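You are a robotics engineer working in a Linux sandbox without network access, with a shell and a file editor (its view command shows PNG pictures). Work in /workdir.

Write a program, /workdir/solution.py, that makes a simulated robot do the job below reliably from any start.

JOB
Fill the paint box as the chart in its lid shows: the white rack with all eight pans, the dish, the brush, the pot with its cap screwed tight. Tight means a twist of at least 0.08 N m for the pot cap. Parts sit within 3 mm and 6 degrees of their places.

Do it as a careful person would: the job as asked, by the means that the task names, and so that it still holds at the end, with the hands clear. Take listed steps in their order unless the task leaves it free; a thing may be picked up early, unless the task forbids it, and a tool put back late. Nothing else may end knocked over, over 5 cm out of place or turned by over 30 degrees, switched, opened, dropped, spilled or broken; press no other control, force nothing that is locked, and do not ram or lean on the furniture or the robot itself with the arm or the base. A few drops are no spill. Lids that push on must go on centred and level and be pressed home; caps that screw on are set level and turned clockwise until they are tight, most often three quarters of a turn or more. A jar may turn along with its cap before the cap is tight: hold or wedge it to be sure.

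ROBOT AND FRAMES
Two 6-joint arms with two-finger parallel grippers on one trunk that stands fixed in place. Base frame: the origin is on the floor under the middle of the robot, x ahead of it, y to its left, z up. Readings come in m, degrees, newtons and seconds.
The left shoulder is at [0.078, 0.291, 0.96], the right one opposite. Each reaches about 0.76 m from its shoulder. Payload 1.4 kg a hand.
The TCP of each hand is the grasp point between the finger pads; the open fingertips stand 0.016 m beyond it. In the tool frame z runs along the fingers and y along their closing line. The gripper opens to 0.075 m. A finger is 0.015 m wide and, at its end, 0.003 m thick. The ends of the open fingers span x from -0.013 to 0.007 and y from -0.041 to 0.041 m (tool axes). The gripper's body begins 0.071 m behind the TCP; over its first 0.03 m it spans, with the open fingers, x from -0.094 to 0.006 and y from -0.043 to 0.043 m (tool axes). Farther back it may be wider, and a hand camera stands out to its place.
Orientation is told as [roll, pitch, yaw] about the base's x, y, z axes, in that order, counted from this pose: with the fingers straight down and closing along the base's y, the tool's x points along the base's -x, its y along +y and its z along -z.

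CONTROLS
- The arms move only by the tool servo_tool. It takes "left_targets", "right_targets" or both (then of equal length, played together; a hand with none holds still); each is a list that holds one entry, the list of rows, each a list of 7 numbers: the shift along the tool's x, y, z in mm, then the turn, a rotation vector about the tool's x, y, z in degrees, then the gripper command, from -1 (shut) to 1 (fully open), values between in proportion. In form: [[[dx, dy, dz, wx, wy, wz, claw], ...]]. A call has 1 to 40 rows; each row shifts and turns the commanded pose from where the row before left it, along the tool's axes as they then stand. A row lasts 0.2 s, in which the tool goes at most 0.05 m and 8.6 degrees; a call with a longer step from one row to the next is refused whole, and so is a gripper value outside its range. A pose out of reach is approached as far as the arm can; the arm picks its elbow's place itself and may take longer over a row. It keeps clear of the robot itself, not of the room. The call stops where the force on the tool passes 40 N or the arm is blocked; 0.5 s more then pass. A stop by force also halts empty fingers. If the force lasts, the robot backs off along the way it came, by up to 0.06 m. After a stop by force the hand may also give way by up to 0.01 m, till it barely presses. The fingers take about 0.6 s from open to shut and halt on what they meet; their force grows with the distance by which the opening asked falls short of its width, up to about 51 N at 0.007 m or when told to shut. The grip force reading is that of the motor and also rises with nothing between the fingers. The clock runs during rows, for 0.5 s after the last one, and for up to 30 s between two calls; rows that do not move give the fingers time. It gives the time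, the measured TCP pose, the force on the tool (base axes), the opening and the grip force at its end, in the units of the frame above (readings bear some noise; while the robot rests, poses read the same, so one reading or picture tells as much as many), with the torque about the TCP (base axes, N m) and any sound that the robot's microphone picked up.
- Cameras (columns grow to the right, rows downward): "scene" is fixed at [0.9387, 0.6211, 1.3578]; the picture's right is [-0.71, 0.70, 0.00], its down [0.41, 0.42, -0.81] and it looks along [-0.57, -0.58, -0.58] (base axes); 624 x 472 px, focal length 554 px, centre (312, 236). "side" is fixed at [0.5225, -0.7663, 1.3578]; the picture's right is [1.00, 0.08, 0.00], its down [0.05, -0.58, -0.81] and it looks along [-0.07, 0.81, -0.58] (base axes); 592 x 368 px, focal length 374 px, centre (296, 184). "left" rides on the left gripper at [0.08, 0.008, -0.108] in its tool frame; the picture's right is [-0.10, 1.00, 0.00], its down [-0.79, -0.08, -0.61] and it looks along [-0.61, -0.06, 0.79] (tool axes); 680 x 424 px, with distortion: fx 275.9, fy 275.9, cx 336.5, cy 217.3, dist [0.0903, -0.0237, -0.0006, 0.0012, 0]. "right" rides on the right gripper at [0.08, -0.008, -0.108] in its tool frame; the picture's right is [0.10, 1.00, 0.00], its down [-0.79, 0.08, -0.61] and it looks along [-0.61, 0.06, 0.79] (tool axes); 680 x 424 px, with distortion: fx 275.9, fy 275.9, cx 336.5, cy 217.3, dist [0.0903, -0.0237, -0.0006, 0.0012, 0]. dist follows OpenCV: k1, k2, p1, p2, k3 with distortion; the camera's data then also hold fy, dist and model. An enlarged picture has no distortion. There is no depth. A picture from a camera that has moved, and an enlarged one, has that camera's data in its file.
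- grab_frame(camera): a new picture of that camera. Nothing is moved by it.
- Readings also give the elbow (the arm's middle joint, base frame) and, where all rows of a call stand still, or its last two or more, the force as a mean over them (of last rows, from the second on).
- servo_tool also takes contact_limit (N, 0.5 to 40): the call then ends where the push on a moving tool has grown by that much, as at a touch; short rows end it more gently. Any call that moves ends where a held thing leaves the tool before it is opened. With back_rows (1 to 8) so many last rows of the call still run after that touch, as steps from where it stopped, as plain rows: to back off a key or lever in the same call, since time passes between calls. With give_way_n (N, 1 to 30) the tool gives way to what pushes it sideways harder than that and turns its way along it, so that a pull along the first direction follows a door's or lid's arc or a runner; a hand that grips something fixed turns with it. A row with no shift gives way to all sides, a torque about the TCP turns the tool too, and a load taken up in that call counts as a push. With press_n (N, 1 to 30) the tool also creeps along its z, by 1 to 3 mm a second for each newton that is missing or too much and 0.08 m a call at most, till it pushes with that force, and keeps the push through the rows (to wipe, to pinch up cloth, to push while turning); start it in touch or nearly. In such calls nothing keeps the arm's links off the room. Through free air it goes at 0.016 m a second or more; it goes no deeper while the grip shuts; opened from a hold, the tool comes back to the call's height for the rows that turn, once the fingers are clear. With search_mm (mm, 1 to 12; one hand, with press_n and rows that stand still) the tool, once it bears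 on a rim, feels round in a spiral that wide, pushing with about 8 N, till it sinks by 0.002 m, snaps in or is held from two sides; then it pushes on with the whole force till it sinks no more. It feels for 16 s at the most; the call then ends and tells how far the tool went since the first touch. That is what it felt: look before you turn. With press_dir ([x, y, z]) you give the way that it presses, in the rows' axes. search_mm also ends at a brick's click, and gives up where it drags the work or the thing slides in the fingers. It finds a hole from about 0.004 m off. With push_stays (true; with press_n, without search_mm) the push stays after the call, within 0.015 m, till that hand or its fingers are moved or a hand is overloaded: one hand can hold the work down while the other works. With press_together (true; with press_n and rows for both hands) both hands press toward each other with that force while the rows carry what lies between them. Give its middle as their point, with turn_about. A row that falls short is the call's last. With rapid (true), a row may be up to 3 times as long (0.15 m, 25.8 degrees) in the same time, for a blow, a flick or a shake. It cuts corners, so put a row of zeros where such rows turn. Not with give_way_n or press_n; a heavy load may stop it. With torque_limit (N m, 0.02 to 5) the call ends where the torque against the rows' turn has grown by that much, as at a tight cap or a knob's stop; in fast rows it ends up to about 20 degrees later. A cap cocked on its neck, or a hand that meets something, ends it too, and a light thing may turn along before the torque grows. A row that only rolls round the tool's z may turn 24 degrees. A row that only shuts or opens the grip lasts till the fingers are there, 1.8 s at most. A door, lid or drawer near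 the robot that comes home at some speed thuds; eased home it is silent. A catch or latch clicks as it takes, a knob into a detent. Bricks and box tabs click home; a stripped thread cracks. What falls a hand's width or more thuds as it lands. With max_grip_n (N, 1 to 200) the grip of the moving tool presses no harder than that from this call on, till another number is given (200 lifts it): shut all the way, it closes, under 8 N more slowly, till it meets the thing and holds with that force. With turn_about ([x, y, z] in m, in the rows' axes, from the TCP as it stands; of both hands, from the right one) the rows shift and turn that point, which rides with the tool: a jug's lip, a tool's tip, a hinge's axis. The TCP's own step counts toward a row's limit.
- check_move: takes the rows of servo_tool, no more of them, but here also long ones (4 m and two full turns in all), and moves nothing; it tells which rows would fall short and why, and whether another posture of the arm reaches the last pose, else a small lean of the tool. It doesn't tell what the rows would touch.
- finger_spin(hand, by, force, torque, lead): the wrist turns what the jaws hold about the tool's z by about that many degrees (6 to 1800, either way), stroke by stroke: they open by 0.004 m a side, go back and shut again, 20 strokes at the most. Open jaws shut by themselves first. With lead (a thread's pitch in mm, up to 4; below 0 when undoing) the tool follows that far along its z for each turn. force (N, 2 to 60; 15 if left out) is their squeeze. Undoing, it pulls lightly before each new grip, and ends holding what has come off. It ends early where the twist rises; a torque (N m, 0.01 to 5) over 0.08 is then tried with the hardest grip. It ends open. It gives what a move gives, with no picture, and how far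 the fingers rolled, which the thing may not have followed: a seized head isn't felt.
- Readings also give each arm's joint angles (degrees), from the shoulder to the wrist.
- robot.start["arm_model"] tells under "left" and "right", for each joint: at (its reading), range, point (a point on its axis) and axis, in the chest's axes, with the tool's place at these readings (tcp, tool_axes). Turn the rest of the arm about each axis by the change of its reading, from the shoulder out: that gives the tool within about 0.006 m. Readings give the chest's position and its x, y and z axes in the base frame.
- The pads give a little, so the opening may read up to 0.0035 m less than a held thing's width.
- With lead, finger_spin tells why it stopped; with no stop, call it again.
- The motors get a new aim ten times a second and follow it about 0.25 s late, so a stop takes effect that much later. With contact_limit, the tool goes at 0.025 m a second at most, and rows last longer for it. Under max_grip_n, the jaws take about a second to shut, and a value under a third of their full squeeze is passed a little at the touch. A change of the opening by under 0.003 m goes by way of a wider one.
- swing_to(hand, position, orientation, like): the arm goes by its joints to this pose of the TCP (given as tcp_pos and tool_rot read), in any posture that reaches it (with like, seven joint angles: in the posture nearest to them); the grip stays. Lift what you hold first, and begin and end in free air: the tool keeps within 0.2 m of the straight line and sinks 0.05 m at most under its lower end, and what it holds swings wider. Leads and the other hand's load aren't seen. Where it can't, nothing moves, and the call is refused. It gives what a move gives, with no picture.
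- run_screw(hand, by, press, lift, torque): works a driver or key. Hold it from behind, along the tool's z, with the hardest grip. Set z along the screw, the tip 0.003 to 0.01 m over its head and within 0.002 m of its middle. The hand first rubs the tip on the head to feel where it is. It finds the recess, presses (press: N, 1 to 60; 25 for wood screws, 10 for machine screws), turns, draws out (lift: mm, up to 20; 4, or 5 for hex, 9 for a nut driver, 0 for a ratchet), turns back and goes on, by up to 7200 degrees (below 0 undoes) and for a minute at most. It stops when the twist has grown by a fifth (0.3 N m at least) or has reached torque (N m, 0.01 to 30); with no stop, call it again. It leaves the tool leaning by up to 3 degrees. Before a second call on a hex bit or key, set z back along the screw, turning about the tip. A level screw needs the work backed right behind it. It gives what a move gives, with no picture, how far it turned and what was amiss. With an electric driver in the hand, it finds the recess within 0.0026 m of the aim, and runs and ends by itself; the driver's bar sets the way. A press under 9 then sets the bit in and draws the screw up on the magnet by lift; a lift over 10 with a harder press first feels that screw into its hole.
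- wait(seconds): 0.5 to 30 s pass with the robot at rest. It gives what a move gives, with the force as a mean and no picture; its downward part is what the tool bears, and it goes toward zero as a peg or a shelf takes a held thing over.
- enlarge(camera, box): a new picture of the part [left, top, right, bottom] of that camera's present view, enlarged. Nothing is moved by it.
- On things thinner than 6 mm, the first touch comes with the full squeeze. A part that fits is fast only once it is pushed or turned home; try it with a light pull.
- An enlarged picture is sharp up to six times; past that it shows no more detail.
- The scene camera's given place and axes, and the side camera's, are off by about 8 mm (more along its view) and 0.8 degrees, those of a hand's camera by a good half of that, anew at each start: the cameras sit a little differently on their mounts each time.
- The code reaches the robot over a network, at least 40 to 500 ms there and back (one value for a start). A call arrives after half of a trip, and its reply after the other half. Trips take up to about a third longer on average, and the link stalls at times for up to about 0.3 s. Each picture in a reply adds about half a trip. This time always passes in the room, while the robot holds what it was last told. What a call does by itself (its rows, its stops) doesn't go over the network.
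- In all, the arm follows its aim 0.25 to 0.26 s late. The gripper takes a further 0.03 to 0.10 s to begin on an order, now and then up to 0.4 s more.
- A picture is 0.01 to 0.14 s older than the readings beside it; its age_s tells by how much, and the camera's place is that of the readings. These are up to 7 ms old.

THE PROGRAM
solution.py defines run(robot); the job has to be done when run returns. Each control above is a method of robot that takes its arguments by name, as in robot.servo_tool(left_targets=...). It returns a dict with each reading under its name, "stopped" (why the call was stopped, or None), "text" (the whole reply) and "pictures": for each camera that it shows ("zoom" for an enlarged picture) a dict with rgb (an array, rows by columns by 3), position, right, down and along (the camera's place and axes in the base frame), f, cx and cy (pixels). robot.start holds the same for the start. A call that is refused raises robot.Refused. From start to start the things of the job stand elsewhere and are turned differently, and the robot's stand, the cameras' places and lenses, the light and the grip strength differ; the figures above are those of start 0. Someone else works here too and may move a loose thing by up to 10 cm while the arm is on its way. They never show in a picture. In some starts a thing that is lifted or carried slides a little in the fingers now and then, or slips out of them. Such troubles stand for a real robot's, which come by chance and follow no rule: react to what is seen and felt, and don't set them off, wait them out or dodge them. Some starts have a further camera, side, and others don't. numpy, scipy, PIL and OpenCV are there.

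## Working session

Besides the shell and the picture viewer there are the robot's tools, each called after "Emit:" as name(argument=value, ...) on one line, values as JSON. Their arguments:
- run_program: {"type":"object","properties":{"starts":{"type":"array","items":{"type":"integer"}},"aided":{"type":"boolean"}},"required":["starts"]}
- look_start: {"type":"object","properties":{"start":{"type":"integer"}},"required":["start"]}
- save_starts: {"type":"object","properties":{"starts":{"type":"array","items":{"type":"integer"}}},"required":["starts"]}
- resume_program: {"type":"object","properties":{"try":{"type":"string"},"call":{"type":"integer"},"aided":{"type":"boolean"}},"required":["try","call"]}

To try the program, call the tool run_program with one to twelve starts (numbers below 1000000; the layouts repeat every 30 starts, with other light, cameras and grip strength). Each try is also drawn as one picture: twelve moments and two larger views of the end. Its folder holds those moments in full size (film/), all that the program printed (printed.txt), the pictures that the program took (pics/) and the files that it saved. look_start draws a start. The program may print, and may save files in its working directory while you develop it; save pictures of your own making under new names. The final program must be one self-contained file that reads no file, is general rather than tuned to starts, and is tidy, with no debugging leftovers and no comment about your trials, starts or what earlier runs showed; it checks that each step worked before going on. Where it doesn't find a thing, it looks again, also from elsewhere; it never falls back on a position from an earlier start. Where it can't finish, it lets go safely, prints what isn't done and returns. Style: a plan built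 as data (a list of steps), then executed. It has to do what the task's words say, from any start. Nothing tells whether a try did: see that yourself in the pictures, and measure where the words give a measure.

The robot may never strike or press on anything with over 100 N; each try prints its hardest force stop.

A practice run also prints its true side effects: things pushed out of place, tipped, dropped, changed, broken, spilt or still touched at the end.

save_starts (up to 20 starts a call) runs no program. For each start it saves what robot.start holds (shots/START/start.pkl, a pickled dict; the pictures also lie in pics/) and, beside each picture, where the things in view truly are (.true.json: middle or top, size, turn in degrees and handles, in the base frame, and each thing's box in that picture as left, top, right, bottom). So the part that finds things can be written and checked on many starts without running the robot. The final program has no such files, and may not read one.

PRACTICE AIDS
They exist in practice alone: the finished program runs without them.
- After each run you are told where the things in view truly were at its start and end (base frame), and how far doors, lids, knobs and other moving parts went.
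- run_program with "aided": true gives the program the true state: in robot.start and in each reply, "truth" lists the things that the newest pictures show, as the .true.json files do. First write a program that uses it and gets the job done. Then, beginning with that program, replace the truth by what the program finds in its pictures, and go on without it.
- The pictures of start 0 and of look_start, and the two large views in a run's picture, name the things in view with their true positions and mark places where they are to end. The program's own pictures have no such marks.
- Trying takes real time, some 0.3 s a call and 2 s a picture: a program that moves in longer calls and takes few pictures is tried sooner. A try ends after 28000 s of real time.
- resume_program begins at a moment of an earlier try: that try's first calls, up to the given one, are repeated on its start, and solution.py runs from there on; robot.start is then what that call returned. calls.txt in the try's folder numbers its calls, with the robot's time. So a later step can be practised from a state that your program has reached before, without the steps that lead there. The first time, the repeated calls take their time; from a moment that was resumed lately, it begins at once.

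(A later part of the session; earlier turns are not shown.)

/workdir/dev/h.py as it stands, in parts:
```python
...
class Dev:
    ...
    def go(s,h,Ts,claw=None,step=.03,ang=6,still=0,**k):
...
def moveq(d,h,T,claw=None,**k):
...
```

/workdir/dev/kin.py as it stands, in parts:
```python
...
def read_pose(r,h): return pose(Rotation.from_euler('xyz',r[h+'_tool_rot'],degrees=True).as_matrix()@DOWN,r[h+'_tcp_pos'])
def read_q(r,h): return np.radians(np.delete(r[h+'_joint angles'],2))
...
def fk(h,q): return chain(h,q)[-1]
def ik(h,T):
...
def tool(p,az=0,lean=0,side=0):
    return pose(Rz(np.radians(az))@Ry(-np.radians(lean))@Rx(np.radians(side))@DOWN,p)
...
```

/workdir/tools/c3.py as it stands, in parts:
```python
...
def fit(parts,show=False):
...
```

```bash
cd /workdir; cat > tools/c4.py <<'E'
exec(open('tools/c3.py').read().split("if __name__")[0])
fit(['off','base','back','flex'],True)
for o in D:
    if o['st']==15: print(o['h'][0],o['j'],round(o['quality'],2),(o['e']*U).round(1),o['sd'].round(1)[:4])
E
python tools/c4.py; cat runs/007_start15/printed.txt | tail; python - <<'E'
import pickle
log,P=pickle.load(open('/workdir/runs/007_start15/log.pkl','rb'))
for k in P[0]['truth']:
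    a,b=P[0]['truth'][k],P[-1]['truth'][k]
    if a['centre']!=b['centre']: print(k,a['centre'],b['centre'])
print([ (l[2]['stopped']) for l in log if l[2].get('stopped')]); print(P[0]['read']['chest position'],P[-1]['read']['chest position'],P[-1]['read']['chest axes'])
E
```

```text
3 l  | off -0.13  1.16 -0.16  0.82 -0.08 -2.47 | base  3.71 -2.25 -1.50  0.11 -1.54  0.03 | back -0.20 -0.03  0.02  0.00 -0.10 -0.01 | flex  0.00  0.01  0.05  0.57  0.93  0.22
3 r  | off -0.04  0.45  0.64 -1.60 -0.58  0.46 | base -7.38 -1.47 -0.96 -0.03 -1.31 -0.01 | back -0.18  0.01  0.06  0.01 -0.06 -0.06 | flex  0.00  0.07 -0.19  0.70  0.41  0.06
4 l  | off  0.29  0.64 -1.16 -3.02  0.97 -2.16 | base -16.54 -1.22 -0.59  0.21 -1.12 -0.07 | back -0.21 -0.03  0.04 -0.01 -0.10 -0.06 | flex  0.00  0.02  0.07  0.44  0.31 -0.07
4 r  | off  0.33 -0.27  0.02 -0.91  2.31  1.49 | base -4.40  2.65 -1.18 -0.01 -0.40  0.08 | back -0.15 -0.02 -0.02 -0.02 -0.04 -0.08 | flex  0.00  0.03 -0.01  0.61  0.71  0.25
11 l  | off -0.45 -1.19  0.56  2.08 -1.09  0.77 | base  7.07 -0.64 -4.90  0.71 -0.47  0.11 | back -0.20 -0.07 -0.03 -0.03 -0.08 -0.06 | flex  0.00  0.09 -0.13  0.88  0.16  0.14
11 r  | off -0.09  1.17 -0.49 -0.08 -0.44  0.29 | base -1.04 -0.91 -0.10  0.01 -1.24 -0.02 | back -0.17 -0.02 -0.01 -0.08 -0.09 -0.03 | flex  0.00  0.02  0.05  0.41  0.70  0.05
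15 l  | off -0.05 -1.38  1.96  3.41 -0.11 -0.97 | base 10.13 -1.00 -10.77  0.28 -0.83  0.01 | back -0.16 -0.06 -0.03 -0.13 -0.09 -0.05 | flex  0.00  0.12 -0.50  1.03  0.50 -0.52
15 r  | off -0.47 -0.55  1.00 -0.72 -1.51  4.30 | base -1.38 -3.36 -2.80 -0.04 -1.12 -0.12 | back -0.15 -0.03 -0.03 -0.08 -0.04 -0.04 | flex  0.00  0.07 -0.10  0.80  0.93 -0.11
['off', 'base', 'back', 'flex'] [1.13 1.08 1.11 0.22 0.34 0.16] [0.8 0.6 0.8 0.8 0.8 0.8 1.7 1.8]
l 4 0.73 [ 3.  -0.1  0.1  0.9  1.4 -0.9] [0.2 0.1 0.1 0. ]
l 5 0.79 [ 2.3 -1.3  0.8  0.1  1.7 -1.1] [0.2 0.2 0.1 0.1]
l 6 0.66 [ 1.2  2.1  2.   0.6  1.3 -0.7] [0.2 0.1 0.1 0. ]
l 7 0.84 [ 1.6  4.7 -2.   1.2  2.5 -0.8] [0.2 0.2 0.2 0.1]
l 8 0.71 [ 4.2  7.4 -0.7  2.4  1.6 -0.7] [0.1 0.1 0.1 0. ]
l 9 0.73 [ 5.   4.2  2.2  1.8  1.7 -1.2] [0.1 0.1 0.1 0. ]
l 10 0.76 [ 2.4 -0.8 -0.6  0.5  1.6 -0.9] [0.1 0.1 0.1 0. ]
l 11 0.73 [ 3.3  2.3 -1.3  0.9  1.7 -0.6] [0.2 0.1 0.1 0. ]
l 12 0.75 [ 4.9  2.1 -0.   0.6  1.5 -0.7] [0.2 0.2 0.1 0.1]
l 13 0.67 [ 7.2  4.4 -1.3  2.3  1.  -0.8] [0.2 0.1 0.2 0. ]
l 14 0.67 [ 3.9  6.6 -3.6  2.4  0.9 -1. ] [0.2 0.2 0.2 0. ]
l 15 0.72 [ 4.3  0.7 -2.8  0.3  1.5 -1.2] [0.2 0.1 0.2 0. ]
l 16 0.71 [ 1.   3.   1.   0.1  2.1 -1.4] [0.3 0.3 0.3 0.1]
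l 17 0.77 [ 5.2  6.2 -0.8  2.2  1.1 -0.6] [0.3 0.1 0.2 0. ]
l 18 0.7 [ 7.5  6.6 -2.2  2.4  1.  -0.9] [0.2 0.1 0.2 0. ]
l 19 0.6 [ 4.5 -7.4  2.7  1.7  5.   0.3] [0.2 0.3 0.4 0.1]
l 20 0.82 [ 4.5  6.2 -0.3  1.7  2.2 -0.8] [0.2 0.2 0.2 0. ]
l 21 0.84 [ 3.1  1.1  1.1 -0.1  2.2 -1. ] [0.3 0.4 0.4 0.1]
l 22 0.7 [ 0.8  1.8  1.3  0.3  2.4 -0.9] [0.3 0.4 0.3 0.1]
l 23 0.74 [ 3.2  3.6 -0.8  1.5  1.8 -0.7] [0.1 0.1 0.1 0. ]
l 24 0.81 [ 1.5  5.3 -1.6  1.1  2.7 -0.9] [0.1 0.1 0.2 0. ]
l 25 0.82 [ 2.1 -0.1  0.1  0.4  2.4 -1.1] [0.4 0.7 0.4 0.2]
l 26 0.68 [ 2.3  0.3 -0.6  0.5  2.2 -0.9] [0.1 0.1 0.1 0. ]
l 27 0.68 [ 7.5  5.6 -2.4  2.2  1.4 -0.7] [0.2 0.1 0.2 0. ]
l 28 0.7 [ 3.7  2.8 -0.8  1.4  1.8 -1.1] [0.1 0.1 0.1 0. ]
l 29 0.7 [ 6.4  4.1  2.7  0.7  1.9 -0.9] [0.1 0.1 0.1 0. ]
r 34 0.69 [-10.5  -4.6  -3.2   1.7  -1.   -5.2] [0.3 0.1 0.1 0. ]
r 35 0.65 [ 2.8  4.1  2.1  2.9 -1.2 -4.2] [0.1 0.2 0.2 0. ]
r 36 0.8 [-7.9 -7.8  0.4  0.5  2.1 -4.2] [0.2 0.1 0.2 0. ]
r 37 0.56 [ 2.6  2.6  0.3  3.2 -0.2 -3.6] [0.2 0.3 0.2 0. ]
r 38 0.68 [-3.7  8.8 -0.4  0.1 -2.  -5. ] [0.2 0.2 0.2 0. ]
r 39 0.8 [-5.6  2.2 -0.1  1.6  0.9 -4.5] [0.1 0.1 0.1 0. ]
r 40 0.61 [ 3.8  3.2  3.8  2.9 -0.7 -4. ] [0.3 0.5 0.3 0.1]
r 41 0.59 [-0.4  3.3  1.4  3.2 -0.3 -4. ] [0.2 0.5 0.2 0.1]
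r 42 0.8 [-6.6  0.5 -4.1  1.8 -0.3 -4.9] [0.2 0.1 0.1 0. ]
r 43 0.62 [-9.1  1.6 -2.4  0.7 -1.1 -5. ] [0.2 0.1 0.2 0. ]
r 44 0.83 [-4.7  3.7  0.   1.3 -0.  -4.9] [0.1 0.1 0.1 0. ]
r 45 0.73 [-10.7  -1.5  -2.5   1.2  -0.5  -5.1] [0.3 0.1 0.2 0. ]
r 46 0.66 [ 6.5  2.9  1.2  1.2 -0.3 -4.8] [0.3 0.2 0.2 0. ]
r 47 0.74 [-0.4  4.9 -1.3  1.4  0.2 -4.9] [0.1 0.1 0.1 0. ]
r 48 0.81 [-5.9  4.6 -0.4  2.1 -0.  -4.4] [0.1 0.1 0.1 0. ]
r 49 0.69 [-7.2  1.3  1.5  0.9 -0.4 -5.1] [0.2 0.1 0.2 0. ]
r 50 0.65 [-1.3  5.7 -1.1  1.3 -0.9 -4.6] [0.1 0.1 0.1 0. ]
r 51 0.75 [ 2.1  4.  -2.   2.5 -0.7 -4.1] [0.1 0.1 0.2 0. ]
r 52 0.64 [ 9.7  6.3  9.9  1.9  0.8 -3.5] [1.6 1.8 3.2 0.5]
r 53 0.81 [-12.2  -7.6  -2.5   1.3  -0.9  -5.3] [0.3 0.2 0.1 0. ]
r 54 0.61 [ 4.1  3.6 -0.   1.4 -1.2 -4.9] [0.3 0.3 0.3 0.1]
r 55 0.78 [-8.   0.5 -2.   1.2  0.2 -5.1] [0.2 0.1 0.2 0. ]
r 56 0.84 [ -6.6 -12.1  -1.6  -0.1   2.3  -3.9] [0.2 0.1 0.2 0. ]
r 57 0.68 [ 1.4  4.5 -0.1  2.  -0.3 -4.3] [0.1 0.1 0.1 0. ]
r 58 0.64 [-4.8  4.4 -2.   0.8 -1.1 -4.9] [0.1 0.1 0.1 0. ]
r 59 0.75 [-11.5  -0.8  -2.6   1.6  -0.3  -5.1] [0.2 0.2 0.3 0. ]
[]
[0.0001, -0.0, 0.96] [0.0001, -0.0, 0.96] [[1.0, 0.0, 0.0], [0.0, 1.0, 0.0], [0.0, 0.0, 1.0]]
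```

```bash
cd /workdir; cat > tools/c5.py <<'E'
import sys,pickle; sys.path.insert(0,'dev')
from geo import *
D=pickle.load(open('view/calD.pkl','rb'))
for st in (3,4,11,15):
  for h in SIDE:
    os=[o for o in D if o['st']==st and o['h']==h];t=''
    dq=np.degrees([b['qc']-a['qc'] for a,b in zip(os,os[1:])]);lag=np.degrees([b['lag'] for b in os[1:]]);tau=np.array([b['tau'] for b in os[1:]])
    for j in range(6):
        k=np.abs(dq[:,j])>4;A=np.c_[np.sign(dq[k,j]),np.ones(k.sum())];x=np.linalg.lstsq(A,lag[k,j],rcond=None)[0]
        t+=' | %5.2f %5.2f (%.2f)'%(*x,np.std(lag[k,j]-A@x))
    print(st,h[0],t)
os=[o for o in D if o['st']==3 and o['h']=='left']
for a,b in list(zip(os,os[1:]))[:16]: print(np.degrees(b['qc']-a['qc']).round(0),np.degrees(b['lag']).round(2),b['tau'].round(1)[1:4],b['read']['left_wrist_force'])
E
python tools/c5.py; cat runs/003_start3/printed.txt | head -70
```

```text
3 l  |  0.29  0.04 (0.08) |  0.77 -0.10 (0.29) |  0.28 -0.12 (0.42) |  0.42  0.04 (0.31) |  0.58 -0.01 (0.13) |  0.40  0.06 (0.13)
3 r  |  0.27  0.07 (0.08) |  0.94 -0.33 (0.22) |  0.55  0.07 (0.38) |  0.54  0.15 (0.30) |  0.64  0.13 (0.12) |  0.52  0.17 (0.13)
4 l  |  0.32 -0.05 (0.15) |  0.85  0.05 (0.25) |  0.60 -0.23 (0.32) |  0.66 -0.01 (0.20) |  0.53  0.05 (0.13) |  0.52  0.07 (0.17)
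4 r  |  0.26 -0.06 (0.10) |  0.83 -0.16 (0.24) |  0.37 -0.01 (0.44) |  0.48  0.05 (0.31) |  0.56 -0.02 (0.13) |  0.39  0.03 (0.14)
11 l  |  0.25 -0.00 (0.10) |  1.02  0.19 (0.30) |  0.76 -0.60 (0.46) |  0.57  0.31 (0.34) |  0.44  0.06 (0.11) |  0.48  0.07 (0.17)
11 r  |  0.25 -0.02 (0.12) |  0.77 -0.31 (0.20) |  0.59  0.22 (0.41) |  0.67 -0.07 (0.27) |  0.58 -0.00 (0.14) |  0.48  0.05 (0.15)
15 l  |  0.23 -0.01 (0.15) |  0.93  0.11 (0.39) |  0.70 -0.37 (0.56) |  0.72  0.01 (0.35) |  0.63  0.01 (0.15) |  0.38 -0.05 (0.19)
15 r  |  0.18  0.04 (0.13) |  0.84 -0.16 (0.33) |  0.38 -0.11 (0.59) |  0.53  0.12 (0.46) |  0.58 -0.11 (0.09) |  0.39 -0.03 (0.15)
[-24.   5.  -5.  -4.  10.   1.] [-0.23  0.65 -0.46 -0.49  0.39  0.29] [10.7  5.7  0.7] [-3.2, 0.6, 0.1]
[  2. -10.  15.  14. -17. -90.] [ 0.27 -0.69  0.02  0.59 -0.52 -0.23] [8.9 5.  0.2] [4.7, -0.6, 0.9]
[ 39.  40. -67.  18.  14. 119.] [ 0.23 -0.1   0.95 -0.38  0.48  0.39] [13.2  5.5  0.5] [2.4, -4.5, 1.9]
[ -18.   -5.   10.    4.  -48. -146.] [-0.29 -0.4  -0.29  0.24 -0.58 -0.35] [12.7  5.3  0.2] [-2.5, 1.6, -1.4]
[-18. -34.  58. -48.  37.  90.] [-0.26 -0.92  0.41 -0.55  0.55  0.34] [9.8 5.7 0.9] [3.2, -1.7, -1.0]
[ -1.  10. -11.   3.  -7. -25.] [-0.32  0.76 -0.78  0.68 -0.72 -0.45] [10.8  5.7  0.9] [-2.6, -0.1, 0.2]
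[  9.  -4.   4.  15. -14. -30.] [ 0.29 -0.84 -0.03  0.86 -0.59 -0.4 ] [10.1  5.2  0.4] [3.0, -1.0, -0.5]
[-21.  15. -24.  27.  21.  78.] [-0.25  0.47 -0.27  0.44  0.47  0.69] [11.3  4.9 -0.1] [-4.0, 0.3, -0.7]
[  36.   -6.    7.   -9.   -9. -114.] [ 0.38 -1.03  0.2  -0.15 -0.62 -0.33] [11.   5.1  0.1] [2.2, -1.5, -0.1]
[-42.  -3.   4.   2.  -6. 117.] [-0.3  -0.82 -0.06 -0.05 -0.73  0.33] [10.5  5.   0. ] [0.5, -0.6, -1.2]
[ 31.  18. -27.   3.  19. -90.] [ 0.43  0.56 -0.21 -0.09  0.53 -0.14] [12.4  5.4  0.3] [-7.8, 3.8, -1.9]
[-18. -14.  26. -15.  -7.  40.] [-0.27 -1.37  0.9  -0.78 -0.54  0.41] [11.2  5.2  0.3] [1.8, -1.1, -0.2]
[  6.   4. -11.  -5. -17. -23.] [ 0.15  0.33 -0.01 -0.46 -0.77 -0.24] [11.9  5.8  0.7] [-3.8, 1.0, -1.0]
[ 1. -6. 12.  5.  9. 24.] [ 0.2  -0.84 -0.22  0.53  0.45  0.3 ] [11.   5.3  0.4] [-1.1, 1.0, -0.2]
[ 18.  20. -42.   9.  17.  48.] [ 0.36  1.08 -1.06  0.96  0.79  0.58] [13.1  5.8  0.8] [-4.0, 4.8, -1.4]
[-27. -43.  73. -36. -11. -29.] [-0.31 -0.85  0.19 -0.34 -0.36 -0.45] [8.4 5.6 0.9] [-0.3, -0.7, -0.5]
go t 2.2 err [-4.4  1.9  4.2  0.5  0.3 -0.1] q [26.  55.9 47.8 67.5 93.8 25.9] F [-8.0, -2.6, -1.4] w 0.0752 0.1
zero t 3.8 err [-4.3  1.9  4.4  0.5  0.3 -0.2] q [26.  55.8 47.8 67.4 93.8 26. ] F [-4.9, -2.1, -1.3] w 0.0752 0.0
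zero t 5.0 err [-4.2  1.9  4.4  0.5  0.3 -0.2] q [26.  55.8 47.8 67.4 93.8 26. ] F [-4.7, -2.2, -0.2] w 0.0752 0.1
wait t 8.7 err [-3.9  1.8  4.4  0.5  0.3 -0.2] q [26.  55.9 47.7 67.4 93.8 25.9] F [-4.3, -1.7, -0.3] w 0.0752 0.0
ax0 [1. 0. 0.] t 9.8 err [-1.7  2.8  4.2  0.7 -0.  -0.2] q [26.  56.3 46.9 67.5 93.8 25.9] F [-4.5, -1.6, -0.1] w 0.0752 0.2
ax0 [2. 0. 0.] t 11.0 err [ 0.6  3.7  3.7  0.8 -0.2 -0.2] q [26.  56.8 46.1 67.6 93.8 25.9] F [-5.8, -3.1, 0.2] w 0.0752 0.1
ax0 [3. 0. 0.] t 12.1 err [ 1.9  4.2  3.3  0.8 -0.4 -0.2] q [26.  57.2 45.5 67.7 93.8 25.9] F [-5.7, -2.4, -1.3] w 0.0752 0.1
ax0 [4. 0. 0.] t 13.3 err [ 3.   4.2  4.   0.9 -0.5 -0.1] q [25.9 57.3 45.  67.8 93.8 25.8] F [-4.5, -2.7, -1.0] w 0.0752 0.1
ax0 [5. 0. 0.] t 14.4 err [ 4.   4.5  3.8  0.9 -0.5 -0.1] q [25.9 57.7 44.4 68.  93.8 25.7] F [-6.0, -2.2, -0.8] w 0.0752 0.0
ax0 [6. 0. 0.] t 15.6 err [ 5.6  5.   4.8  0.9 -0.6 -0.1] q [25.9 58.2 43.3 68.6 93.8 25.7] F [-5.6, -1.3, -0.8] w 0.0752 0.1
ax0 [5. 0. 0.] t 16.7 err [ 5.4  4.7  4.6  0.9 -0.6 -0.1] q [25.9 58.1 43.6 68.5 93.8 25.7] F [-2.6, -1.3, 1.1] w 0.0752 0.1
ax0 [4. 0. 0.] t 17.8 err [ 3.5  3.9  3.2  0.7 -0.3 -0.1] q [25.9 57.9 44.1 68.4 93.8 25.7] F [6.1, 2.7, 1.0] w 0.0752 0.0
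ax0 [3. 0. 0.] t 18.9 err [ 0.5  2.6 -0.8  0.4  0.4 -0.1] q [25.9 57.8 45.2 68.2 93.8 25.7] F [5.3, 2.0, 1.6] w 0.0752 0.0
ax0 [2. 0. 0.] t 20.1 err [-0.7  2.8 -1.5  0.3  0.6 -0. ] q [26.  57.8 45.5 68.1 93.9 25.7] F [7.4, 4.1, 0.5] w 0.0752 0.1
ax0 [1. 0. 0.] t 21.2 err [-1.2  1.7 -2.9  0.2  0.8 -0.1] q [25.9 57.8 45.8 68.  93.8 25.7] F [2.6, 1.6, 0.6] w 0.0752 0.1
ax0 [0. 0. 0.] t 22.4 err [-3.6  1.3 -6.4  0.   1.2  0. ] q [25.9 57.5 47.1 67.4 93.8 25.7] F [8.7, 5.1, 0.8] w 0.0752 0.1
ax0 [-1.  0.  0.] t 23.6 err [-4.1  0.2 -8.1 -0.1  1.3 -0.1] q [25.9 57.5 47.6 67.1 93.8 25.7] F [0.7, 0.2, 0.0] w 0.0752 0.1
ax0 [-2.  0.  0.] t 24.7 err [-5.1  1.6 -7.9 -0.   1.3  0.1] q [26.1 57.3 47.8 67.  93.9 25.7] F [8.0, 4.0, 0.3] w 0.0752 0.1
ax0 [-3.  0.  0.] t 25.9 err [-5.4  0.2 -8.6 -0.1  1.4 -0. ] q [25.9 57.2 48.2 66.8 93.9 25.7] F [4.5, 2.7, 0.3] w 0.0752 0.0
ax0 [-4.  0.  0.] t 27.1 err [-6.7  0.3 -9.1 -0.1  1.5  0.1] q [26.  56.8 49.  66.5 93.9 25.7] F [5.3, 2.4, 0.1] w 0.0752 0.1
ax0 [-3.  0.  0.] t 28.2 err [-6.5  0.1 -9.3 -0.2  1.5 -0. ] q [26.  56.9 48.9 66.6 93.9 25.7] F [0.5, 0.9, -1.4] w 0.0752 0.0
ax0 [-2.  0.  0.] t 29.3 err [-6.2 -0.1 -9.2 -0.1  1.5 -0. ] q [26.  57.  48.8 66.6 93.9 25.7] F [-2.7, -0.3, -1.7] w 0.0752 0.1
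ax0 [-1.  0.  0.] t 30.5 err [-3.3  1.  -6.   0.2  0.8 -0.1] q [25.9 57.1 47.9 66.7 93.9 25.7] F [-6.4, -2.9, -1.6] w 0.0752 0.1
ax0 [0. 0. 0.] t 31.6 err [-0.2  2.2 -1.3  0.5  0.2 -0. ] q [25.9 57.2 46.6 67.2 93.9 25.7] F [-4.3, -1.4, -0.7] w 0.0752 0.1
ax1 [0. 1. 0.] t 32.7 err [-0.7  3.2 -1.2  0.5  0.2 -0. ] q [26.  57.1 46.6 67.2 93.9 25.7] F [-0.8, 0.4, -1.1] w 0.0752 0.1
ax1 [0. 2. 0.] t 33.9 err [-0.7  3.4 -1.2  0.5  0.2  0.1] q [26.  57.1 46.6 67.2 93.9 25.7] F [-2.7, -1.2, -1.7] w 0.0752 0.2
ax1 [0. 3. 0.] t 35.0 err [-0.1  4.2  0.   0.6 -0.   0.1] q [26.1 57.2 46.3 67.3 93.9 25.7] F [-4.3, -2.0, -0.1] w 0.0752 0.2
ax1 [0. 4. 0.] t 36.1 err [-0.2  4.5  0.   0.6 -0.   0.1] q [26.1 57.2 46.3 67.3 93.9 25.7] F [-3.3, -1.7, -0.7] w 0.0752 0.0
ax1 [0. 5. 0.] t 37.2 err [ 0.3  5.3  1.7  0.6 -0.1  0.1] q [26.2 57.2 45.8 67.6 93.9 25.8] F [-2.7, -1.6, -1.3] w 0.0752 0.0
ax1 [0. 6. 0.] t 38.4 err [ 1.3  6.   3.6  0.7 -0.4  0.1] q [26.2 57.3 45.2 67.8 93.9 25.8] F [-4.4, -3.4, -0.6] w 0.0752 0.1
ax1 [0. 5. 0.] t 39.5 err [ 1.4  5.8  3.7  0.8 -0.4  0.1] q [26.2 57.3 45.3 67.8 93.9 25.7] F [-2.4, -1.2, 0.6] w 0.0752 0.1
ax1 [0. 4. 0.] t 40.7 err [ 2.2  4.6  3.8  0.8 -0.4  0. ] q [26.  57.2 45.3 67.7 93.9 25.7] F [4.5, 1.9, 0.7] w 0.0752 0.1
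ax1 [0. 3. 0.] t 41.8 err [ 1.5  5.4  3.5  0.7 -0.4  0.1] q [26.1 57.2 45.4 67.7 93.9 25.7] F [1.3, 0.1, 0.3] w 0.0752 0.1
ax1 [0. 2. 0.] t 42.9 err [ 1.4  5.1  3.4  0.7 -0.4  0.1] q [26.1 57.2 45.5 67.7 93.9 25.7] F [5.1, 3.2, 1.8] w 0.0752 0.0
ax1 [0. 1. 0.] t 44.0 err [ 0.3  3.7  1.7  0.6 -0.   0. ] q [26.  57.2 45.9 67.6 93.9 25.7] F [1.7, 1.9, 0.5] w 0.0752 0.0
ax1 [0. 0. 0.] t 45.2 err [-1.6  1.5 -0.7  0.3  0.5 -0. ] q [25.9 57.1 46.7 67.6 93.9 25.7] F [4.1, 1.8, 0.4] w 0.0752 0.0
ax1 [ 0. -1.  0.] t 46.3 err [-1.7  1.6 -0.9  0.3  0.5 -0. ] q [25.9 57.1 46.7 67.6 93.9 25.7] F [2.0, 2.4, 0.3] w 0.0752 0.0
ax1 [ 0. -2.  0.] t 47.6 err [-2.1  1.1 -1.8  0.2  0.6 -0.1] q [25.9 57.1 46.9 67.5 93.9 25.7] F [2.4, 1.3, 0.1] w 0.0752 0.1
ax1 [ 0. -3.  0.] t 48.7 err [-3.7  0.  -4.3  0.1  0.9 -0.1] q [25.9 57.  47.6 67.2 93.9 25.7] F [4.2, 2.0, -0.6] w 0.0752 0.0
ax1 [ 0. -4.  0.] t 49.8 err [-3.5 -0.7 -5.1  0.   1.  -0.1] q [25.8 57.  47.8 67.  93.9 25.6] F [3.6, 2.3, 1.3] w 0.0752 0.0
ax1 [ 0. -3.  0.] t 50.9 err [-3.4 -0.6 -5.2  0.   1.  -0.1] q [25.8 57.  47.8 67.1 93.9 25.6] F [1.1, -0.1, -0.2] w 0.0752 0.2
ax1 [ 0. -2.  0.] t 52.1 err [-3.4 -0.4 -5.1  0.   1.  -0.1] q [25.8 57.1 47.7 67.1 93.9 25.6] F [-0.4, -0.2, 0.0] w 0.0752 0.0
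ax1 [ 0. -1.  0.] t 53.2 err [-2.4  0.4 -4.1  0.1  0.7 -0.1] q [25.8 57.1 47.3 67.2 93.9 25.6] F [-3.0, -0.1, -0.8] w 0.0752 0.0
ax1 [0. 0. 0.] t 54.3 err [-2.3  0.9 -3.8  0.2  0.7  0. ] q [25.9 57.1 47.2 67.2 93.9 25.6] F [-2.6, -2.0, -1.0] w 0.0752 0.0
ax2 [0. 0. 1.] t 55.5 err [-1.3  0.9 -2.7  0.2  0.5 -0.1] q [25.9 57.1 47.  67.2 93.9 25.6] F [-3.3, -1.6, -2.0] w 0.0752 0.1
ax2 [0. 0. 2.] t 56.8 err [-1.8  1.7 -2.7  0.2  0.5  0. ] q [25.9 57.1 47.  67.2 93.9 25.6] F [-4.5, -2.8, -1.6] w 0.0752 0.0
ax2 [0. 0. 3.] t 58.0 err [-1.4  0.9 -2.4  0.3  0.5 -0. ] q [25.8 57.1 46.9 67.3 93.9 25.6] F [-1.2, -0.7, -0.8] w 0.0752 0.2
ax2 [0. 0. 4.] t 59.1 err [-0.5  1.5 -0.3  0.3  0.3 -0. ] q [25.9 57.2 46.4 67.6 93.9 25.6] F [-2.0, -0.8, -0.5] w 0.0752 0.1
ax2 [0. 0. 5.] t 60.2 err [-1.   1.6  0.5  0.3  0.4  0.1] q [25.9 57.2 46.1 67.9 93.9 25.6] F [-2.3, -0.9, -1.0] w 0.0752 0.1
ax2 [0. 0. 6.] t 61.4 err [-1.   0.8  1.3  0.2  0.5 -0.1] q [25.8 57.2 45.9 68.2 93.9 25.6] F [-6.4, -3.5, -1.3] w 0.0752 0.1
ax2 [0. 0. 5.] t 62.5 err [-0.9  1.6  1.7  0.3  0.4  0.1] q [25.9 57.2 45.8 68.2 93.9 25.6] F [-3.1, -1.1, -0.6] w 0.0752 0.0
ax2 [0. 0. 4.] t 63.6 err [-0.8  1.6  1.5  0.3  0.4 -0. ] q [25.9 57.2 45.8 68.2 93.9 25.6] F [-3.2, -1.2, -0.6] w 0.0752 0.0
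ax2 [0. 0. 3.] t 64.8 err [-0.7  1.2  1.7  0.3  0.4 -0. ] q [25.8 57.2 45.9 68.1 93.9 25.6] F [-0.6, -0.7, -0.3] w 0.0752 0.0
ax2 [0. 0. 2.] t 65.9 err [-0.9  1.5  1.8  0.3  0.3 -0. ] q [25.9 57.1 46.  68.1 93.9 25.6] F [2.4, 0.9, 1.4] w 0.0752 0.0
ax2 [0. 0. 1.] t 67.0 err [-0.9  1.5  1.6  0.3  0.4 -0. ] q [25.9 57.2 45.9 68.1 93.9 25.6] F [-0.3, 0.0, -0.7] w 0.0752 0.0
ax2 [0. 0. 0.] t 68.2 err [-1.3  1.6  0.4  0.3  0.4  0.1] q [25.9 57.1 46.4 67.8 93.9 25.6] F [1.9, 1.2, 0.8] w 0.0752 0.1
ax2 [ 0.  0. -1.] t 69.3 err [-1.8  1.4 -0.8  0.2  0.5  0. ] q [25.9 57.  46.7 67.6 93.9 25.6] F [1.8, 0.8, 0.5] w 0.0752 0.1
ax2 [ 0.  0. -2.] t 70.4 err [-1.5  1.4 -1.1  0.3  0.4  0.1] q [25.9 57.  46.8 67.4 93.9 25.6] F [2.7, 0.8, 0.3] w 0.0752 0.0
ax2 [ 0.  0. -3.] t 71.6 err [-2.4  1.3 -3.6  0.2  0.5  0. ] q [25.9 57.  47.5 66.9 94.  25.6] F [2.9, 1.6, 1.1] w 0.0752 0.0
ax2 [ 0.  0. -4.] t 72.7 err [-2.1  1.2 -3.7  0.2  0.5  0. ] q [25.9 57.  47.5 66.9 94.  25.6] F [2.4, 1.6, 0.7] w 0.0752 0.1
ax2 [ 0.  0. -3.] t 73.8 err [-2.   1.1 -3.7  0.2  0.5  0. ] q [25.9 57.  47.4 66.9 94.  25.6] F [0.7, 0.0, 0.9] w 0.0752 0.2
ax2 [ 0.  0. -2.] t 75.0 err [-1.9  1.  -3.7  0.2  0.5  0. ] q [25.9 57.  47.4 66.9 94.  25.6] F [-0.6, -0.3, 0.6] w 0.0752 0.0
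ax2 [ 0.  0. -1.] t 76.1 err [-1.9  1.  -3.6  0.2  0.5  0. ] q [25.9 57.  47.4 66.9 94.  25.6] F [-1.8, -1.1, -0.6] w 0.0752 0.0
ax2 [0. 0. 0.] t 77.2 err [-1.4  0.4 -3.8  0.2  0.5 -0.1] q [25.8 57.  47.4 66.9 94.  25.6] F [-5.2, -1.4, -0.8] w 0.0752 0.1
95.82452845573425
```

```bash
cd /workdir
cat > solution.py <<'E'
import sys; sys.path.insert(0,'/workdir/dev')
from h import *
from geo import *
def run(robot):
    d=Dev(robot);out=[]
    def step(h,qs,tag):
        r=d.go(h,[fk(h,q) for q in qs],step=.045,ang=8);out.append((tag,h,qs[-1].copy(),read_q(r,h),ik(h,read_pose(r,h)),r[h+'_wrist_force'],r['clock']))
    for h,T in (('left',tool((.47,.22,.84),0,8)),('right',tool((.58,-.25,.84),20,25))):
        moveq(d,h,T,still=1);q0=ik(h,T);s=np.radians([.6,1,-1,1,1,1]);x=0
        for dx in [.2]*14+[-.2]*28+[.2]*14:
            x+=dx;step(h,[q0+s*x],'stair')
        for n in (3,8,16):
            for rep in range(6):
                y=2.5*(-1)**rep+.1*rep;step(h,[q0+s*(x+(y-x)*(i+1)/n) for i in range(n)],'ramp%d'%n);x=y
        for hold,n in ((1,14),(2,10),(3,8)):
            for rep in range(4):
                y=1.5*(-1)**rep+.1*rep;a=np.radians([.5,1.4,1.1,.9,.8,.7])
                step(h,[q0+s*y+a*np.sign(s)*(1-.6*i/n)*(-1)**i for i in range(n) for _ in range(hold)]+[q0+s*y],'dith%d'%hold);x=y
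    pickle.dump(out,open('out.pkl','wb'))
E
```

```text
(no output)
```

Emit:
run_program(starts=[3,11], aided=true)

```text
start 3: the program ran to its end; ended at 309 s after 174 calls; force stops 0; side effects: none; picture: runs/008_start3/film.png
truly, at the start (base frame, m): paint box middle [0.551, -0.056, 0.773], turned -89.0 degrees; pan rack middle [0.59, 0.209, 0.774], turned -93.0 degrees; yellow paint pan middle [0.472, 0.221, 0.768], turned -59.0 degrees; orange paint pan middle [0.432, 0.108, 0.768], turned -85.0 degrees; red paint pan middle [0.432, 0.308, 0.768], turned 147.0 degrees; pink paint pan middle [0.415, 0.04, 0.768], turned 156.0 degrees; purple paint pan middle [0.497, 0.178, 0.768], turned -80.0 degrees; blue paint pan middle [0.497, 0.268, 0.768], turned 62.0 degrees; green paint pan middle [0.516, 0.127, 0.768], turned -26.0 degrees; black paint pan middle [0.453, 0.168, 0.768], turned 14.0 degrees; mixing dish middle [0.425, -0.117, 0.768], turned -80.0 degrees; water pot middle [0.627, -0.318, 0.774], turned -4.0 degrees; paint brush middle [0.454, -0.313, 0.766], turned -118.0 degrees; pot cap middle [0.691, -0.325, 0.766], turned -81.0 degrees; paint box lid middle [0.664, -0.054, 0.836], turned to 110.0 degrees (shut 0.0, open 110.0)
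truly, at the end (base frame, m): paint box middle [0.551, -0.056, 0.773], turned -89.0 degrees; pan rack middle [0.59, 0.209, 0.774], turned -93.0 degrees; yellow paint pan middle [0.472, 0.221, 0.768], turned -59.0 degrees; orange paint pan middle [0.432, 0.108, 0.768], turned -85.0 degrees; red paint pan middle [0.432, 0.308, 0.768], turned 147.0 degrees; pink paint pan middle [0.415, 0.04, 0.768], turned 156.0 degrees; purple paint pan middle [0.497, 0.178, 0.768], turned -80.0 degrees; blue paint pan middle [0.497, 0.268, 0.768], turned 62.0 degrees; green paint pan middle [0.516, 0.127, 0.768], turned -26.0 degrees; black paint pan middle [0.453, 0.168, 0.768], turned 14.0 degrees; mixing dish middle [0.425, -0.117, 0.768], turned -80.0 degrees; water pot middle [0.627, -0.318, 0.774], turned -4.0 degrees; paint brush middle [0.454, -0.313, 0.766], turned -118.0 degrees; pot cap middle [0.691, -0.325, 0.766], turned -81.0 degrees; paint box lid middle [0.664, -0.054, 0.836], turned to 110.0 degrees (shut 0.0, open 110.0); folded glasses middle [0.678, 0.12, 0.781], turned -86.0 degrees
truly, parts that move: paint box lid turns from 0 (shut) to 110 (open) degrees: 110 at the start, 110 to 110 on the way, 110 at the end

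start 11: the program ran to its end; ended at 309 s after 174 calls; force stops 0; side effects: pb lid is still touched; picture: runs/008_start11/film.png
truly, at the start (base frame, m): paint box middle [0.459, -0.141, 0.773], turned -87.0 degrees; pan rack middle [0.491, 0.144, 0.774], turned -85.0 degrees; yellow paint pan middle [0.333, -0.104, 0.768], turned 61.0 degrees; orange paint pan middle [0.413, 0.197, 0.768], turned -114.0 degrees; red paint pan middle [0.322, -0.043, 0.768], turned -162.0 degrees; pink paint pan middle [0.347, 0.254, 0.768], turned 1.0 degrees; purple paint pan middle [0.31, 0.036, 0.768], turned 18.0 degrees; blue paint pan middle [0.356, 0.204, 0.768], turned -179.0 degrees; green paint pan middle [0.377, 0.034, 0.768], turned -21.0 degrees; black paint pan middle [0.405, 0.103, 0.768], turned 99.0 degrees; mixing dish middle [0.494, -0.365, 0.768], turned -80.0 degrees; water pot middle [0.416, -0.36, 0.774], turned 38.0 degrees; paint brush middle [0.341, -0.321, 0.766], turned -104.0 degrees; pot cap middle [0.568, -0.368, 0.766], turned 158.0 degrees; paint box lid middle [0.572, -0.136, 0.836], turned to 110.0 degrees (shut 0.0, open 110.0); folded glasses middle [0.578, 0.07, 0.781], turned -86.0 degrees
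truly, at the end (base frame, m): paint box middle [0.462, -0.142, 0.779], turned -87.0 degrees; pan rack middle [0.491, 0.144, 0.774], turned -85.0 degrees; yellow paint pan middle [0.333, -0.104, 0.768], turned 61.0 degrees; orange paint pan middle [0.413, 0.197, 0.768], turned -114.0 degrees; red paint pan middle [0.322, -0.043, 0.768], turned -162.0 degrees; pink paint pan middle [0.347, 0.254, 0.768], turned 1.0 degrees; purple paint pan middle [0.31, 0.036, 0.768], turned 18.0 degrees; blue paint pan middle [0.356, 0.204, 0.768], turned -179.0 degrees; green paint pan middle [0.377, 0.034, 0.768], turned -21.0 degrees; black paint pan middle [0.405, 0.103, 0.768], turned 99.0 degrees; mixing dish middle [0.494, -0.365, 0.768], turned -80.0 degrees; water pot middle [0.416, -0.36, 0.774], turned 38.0 degrees; paint brush middle [0.341, -0.321, 0.766], turned -104.0 degrees; pot cap middle [0.568, -0.368, 0.766], turned 158.0 degrees; paint box lid middle [0.58, -0.135, 0.83], turned to 110.0 degrees (shut 0.0, open 110.0); glasses case middle [0.63, 0.25, 0.78], turned -80.0 degrees
truly, parts that move: paint box lid turns from 0 (shut) to 110 (open) degrees: 110 at the start, 110 to 110 on the way, 110 at the end
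```

```bash
cd /workdir; cat > tools/d1.py <<'E'
import sys,pickle; sys.path.insert(0,'dev')
from geo import *
ims=[]
for st,h in ((3,'left'),(3,'right'),(11,'left')):
    O=[o for o in pickle.load(open(f'runs/008_start{st}/out.pkl','rb')) if o[1]==h]
    im=np.full((6*130,450,3),255,np.uint8);q0=O[13][2]-np.radians([.6,1,-1,1,1,1])*2.8
    for j in range(6):
        cv2.line(im,(0,j*130+65),(450,j*130+65),(200,200,200))
        for k,col in ((2,(0,0,0)),(4,(0,0,255))):
            pts=np.array([(5+i*5,j*130+65-np.degrees(o[k][j]-q0[j])*20) for i,o in enumerate(O)],np.int32)
            cv2.polylines(im,[pts],False,col,1,cv2.LINE_AA)
            for p in pts: cv2.circle(im,tuple(map(int,p)),1,col,-1)
    ims.append(im)
    for tag in ('ramp3','ramp8','ramp16','dith1','dith2','dith3'):
        L=np.array([np.degrees(o[2]-o[4]) for o in O if o[0]==tag]);print(st,h,tag,'+',L[0::2].mean(0).round(2),L[0::2].std(0).round(2),'-',L[1::2].mean(0).round(2),L[1::2].std(0).round(2))
cv2.imwrite('view/a.png',np.hstack(ims))
E
python tools/d1.py
```

```text
3 left ramp3 + [ 0.22  0.77 -0.79  0.53  0.57  0.29] [0.08 0.13 0.3  0.27 0.03 0.07] - [-0.34 -0.86  0.21 -0.43 -0.8  -0.39] [0.02 0.08 0.14 0.1  0.08 0.03]
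3 left ramp8 + [ 0.27  1.06 -1.21  0.92  0.63  0.48] [0.02 0.18 0.24 0.12 0.11 0.08] - [-0.34 -0.99  0.29 -0.6  -0.73 -0.35] [0.01 0.15 0.17 0.04 0.08 0.03]
3 left ramp16 + [ 0.12  1.01 -1.02  0.65  0.54  0.26] [0.03 0.12 0.17 0.09 0.05 0.13] - [-0.5  -0.86 -0.12 -0.14 -0.67 -0.48] [0.1  0.11 0.13 0.07 0.06 0.16]
3 left dith1 + [-0.29  0.14 -0.58  0.15 -0.06 -0.44] [0.06 0.04 0.02 0.11 0.01 0.04] - [-0.37 -0.05 -0.56  0.14 -0.26 -0.13] [0.07 0.03 0.06 0.07 0.09 0.12]
3 left dith2 + [-0.21  0.   -0.53  0.3   0.01 -0.1 ] [0.02 0.01 0.01 0.05 0.11 0.06] - [-0.27 -0.03 -0.57  0.37 -0.06 -0.23] [0.07 0.03 0.2  0.17 0.15 0.06]
3 left dith3 + [-0.25 -0.01 -0.28 -0.   -0.08 -0.2 ] [0.02 0.01 0.05 0.2  0.06 0.06] - [-0.33 -0.2  -0.17 -0.05 -0.28 -0.24] [0.02 0.02 0.3  0.08 0.08 0.07]
3 right ramp3 + [ 0.2   0.88 -0.61  0.57  0.57  0.55] [0.01 0.48 0.75 0.54 0.01 0.1 ] - [-0.23 -1.16  0.3  -0.5  -0.7  -0.36] [0.04 0.27 0.32 0.29 0.09 0.09]
3 right ramp8 + [ 0.22  0.9  -0.59  0.49  0.63  0.64] [0.03 0.02 0.09 0.04 0.09 0.11] - [-0.44 -1.23  0.45 -0.5  -0.74 -0.61] [0.06 0.14 0.19 0.16 0.12 0.14]
3 right ramp16 + [ 0.22  0.83 -0.39  0.41  0.59  0.6 ] [0.05 0.31 0.61 0.37 0.12 0.06] - [-0.34 -1.56  1.   -0.96 -0.75 -0.41] [0.03 0.24 0.39 0.26 0.13 0.25]
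3 right dith1 + [ 0.05 -0.15  0.57 -0.32  0.08  0.1 ] [0.01 0.07 0.06 0.21 0.01 0.04] - [-0.07 -0.55  0.37 -0.42 -0.02  0.12] [0.09 0.06 0.01 0.06 0.02 0.1 ]
3 right dith2 + [-0.02 -0.52  0.78 -0.52  0.09  0.12] [0.09 0.06 0.14 0.15 0.08 0.09] - [-0.02 -0.48  0.53 -0.3   0.02  0.25] [0.06 0.07 0.14 0.04 0.06 0.02]
3 right dith3 + [ 0.04 -0.29  0.29 -0.54  0.14  0.15] [0.02 0.09 0.15 0.14 0.09 0.07] - [ 0.08 -0.48  0.57 -0.46  0.09  0.17] [0.03 0.02 0.12 0.22 0.04 0.07]
11 left ramp3 + [ 0.26  1.08 -0.87  0.64  0.37  0.4 ] [0.01 0.11 0.23 0.18 0.12 0.08] - [-0.22 -0.99  0.44 -0.65 -0.52 -0.43] [0.09 0.16 0.08 0.14 0.11 0.12]
11 left ramp8 + [ 0.42  1.13 -1.08  0.67  0.56  0.59] [0.07 0.11 0.2  0.09 0.11 0.11] - [-0.27 -0.77 -0.02 -0.19 -0.66 -0.48] [0.03 0.11 0.16 0.1  0.07 0.14]
11 left ramp16 + [ 0.21  1.19 -1.27  0.97  0.56  0.36] [0.12 0.14 0.25 0.1  0.19 0.04] - [-0.42 -1.01  0.19 -0.41 -0.52 -0.5 ] [0.13 0.1  0.19 0.1  0.09 0.2 ]
11 left dith1 + [-0.27  0.25 -0.45  0.19 -0.16 -0.36] [0.13 0.09 0.13 0.14 0.   0.07] - [-0.29 -0.3  -0.43  0.24 -0.08 -0.31] [0.02 0.1  0.   0.02 0.02 0.02]
11 left dith2 + [-0.13 -0.13 -0.49  0.33 -0.03 -0.13] [0.05 0.19 0.17 0.06 0.16 0.01] - [-0.22  0.18 -0.23 -0.02 -0.05 -0.32] [0.   0.07 0.22 0.09 0.06 0.06]
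11 left dith3 + [-0.4  -0.17 -0.24 -0.05 -0.1  -0.2 ] [0.04 0.12 0.09 0.11 0.04 0.08] - [-0.19  0.09 -0.34  0.23  0.02 -0.14] [0.   0.03 0.11 0.15 0.04 0.01]
```

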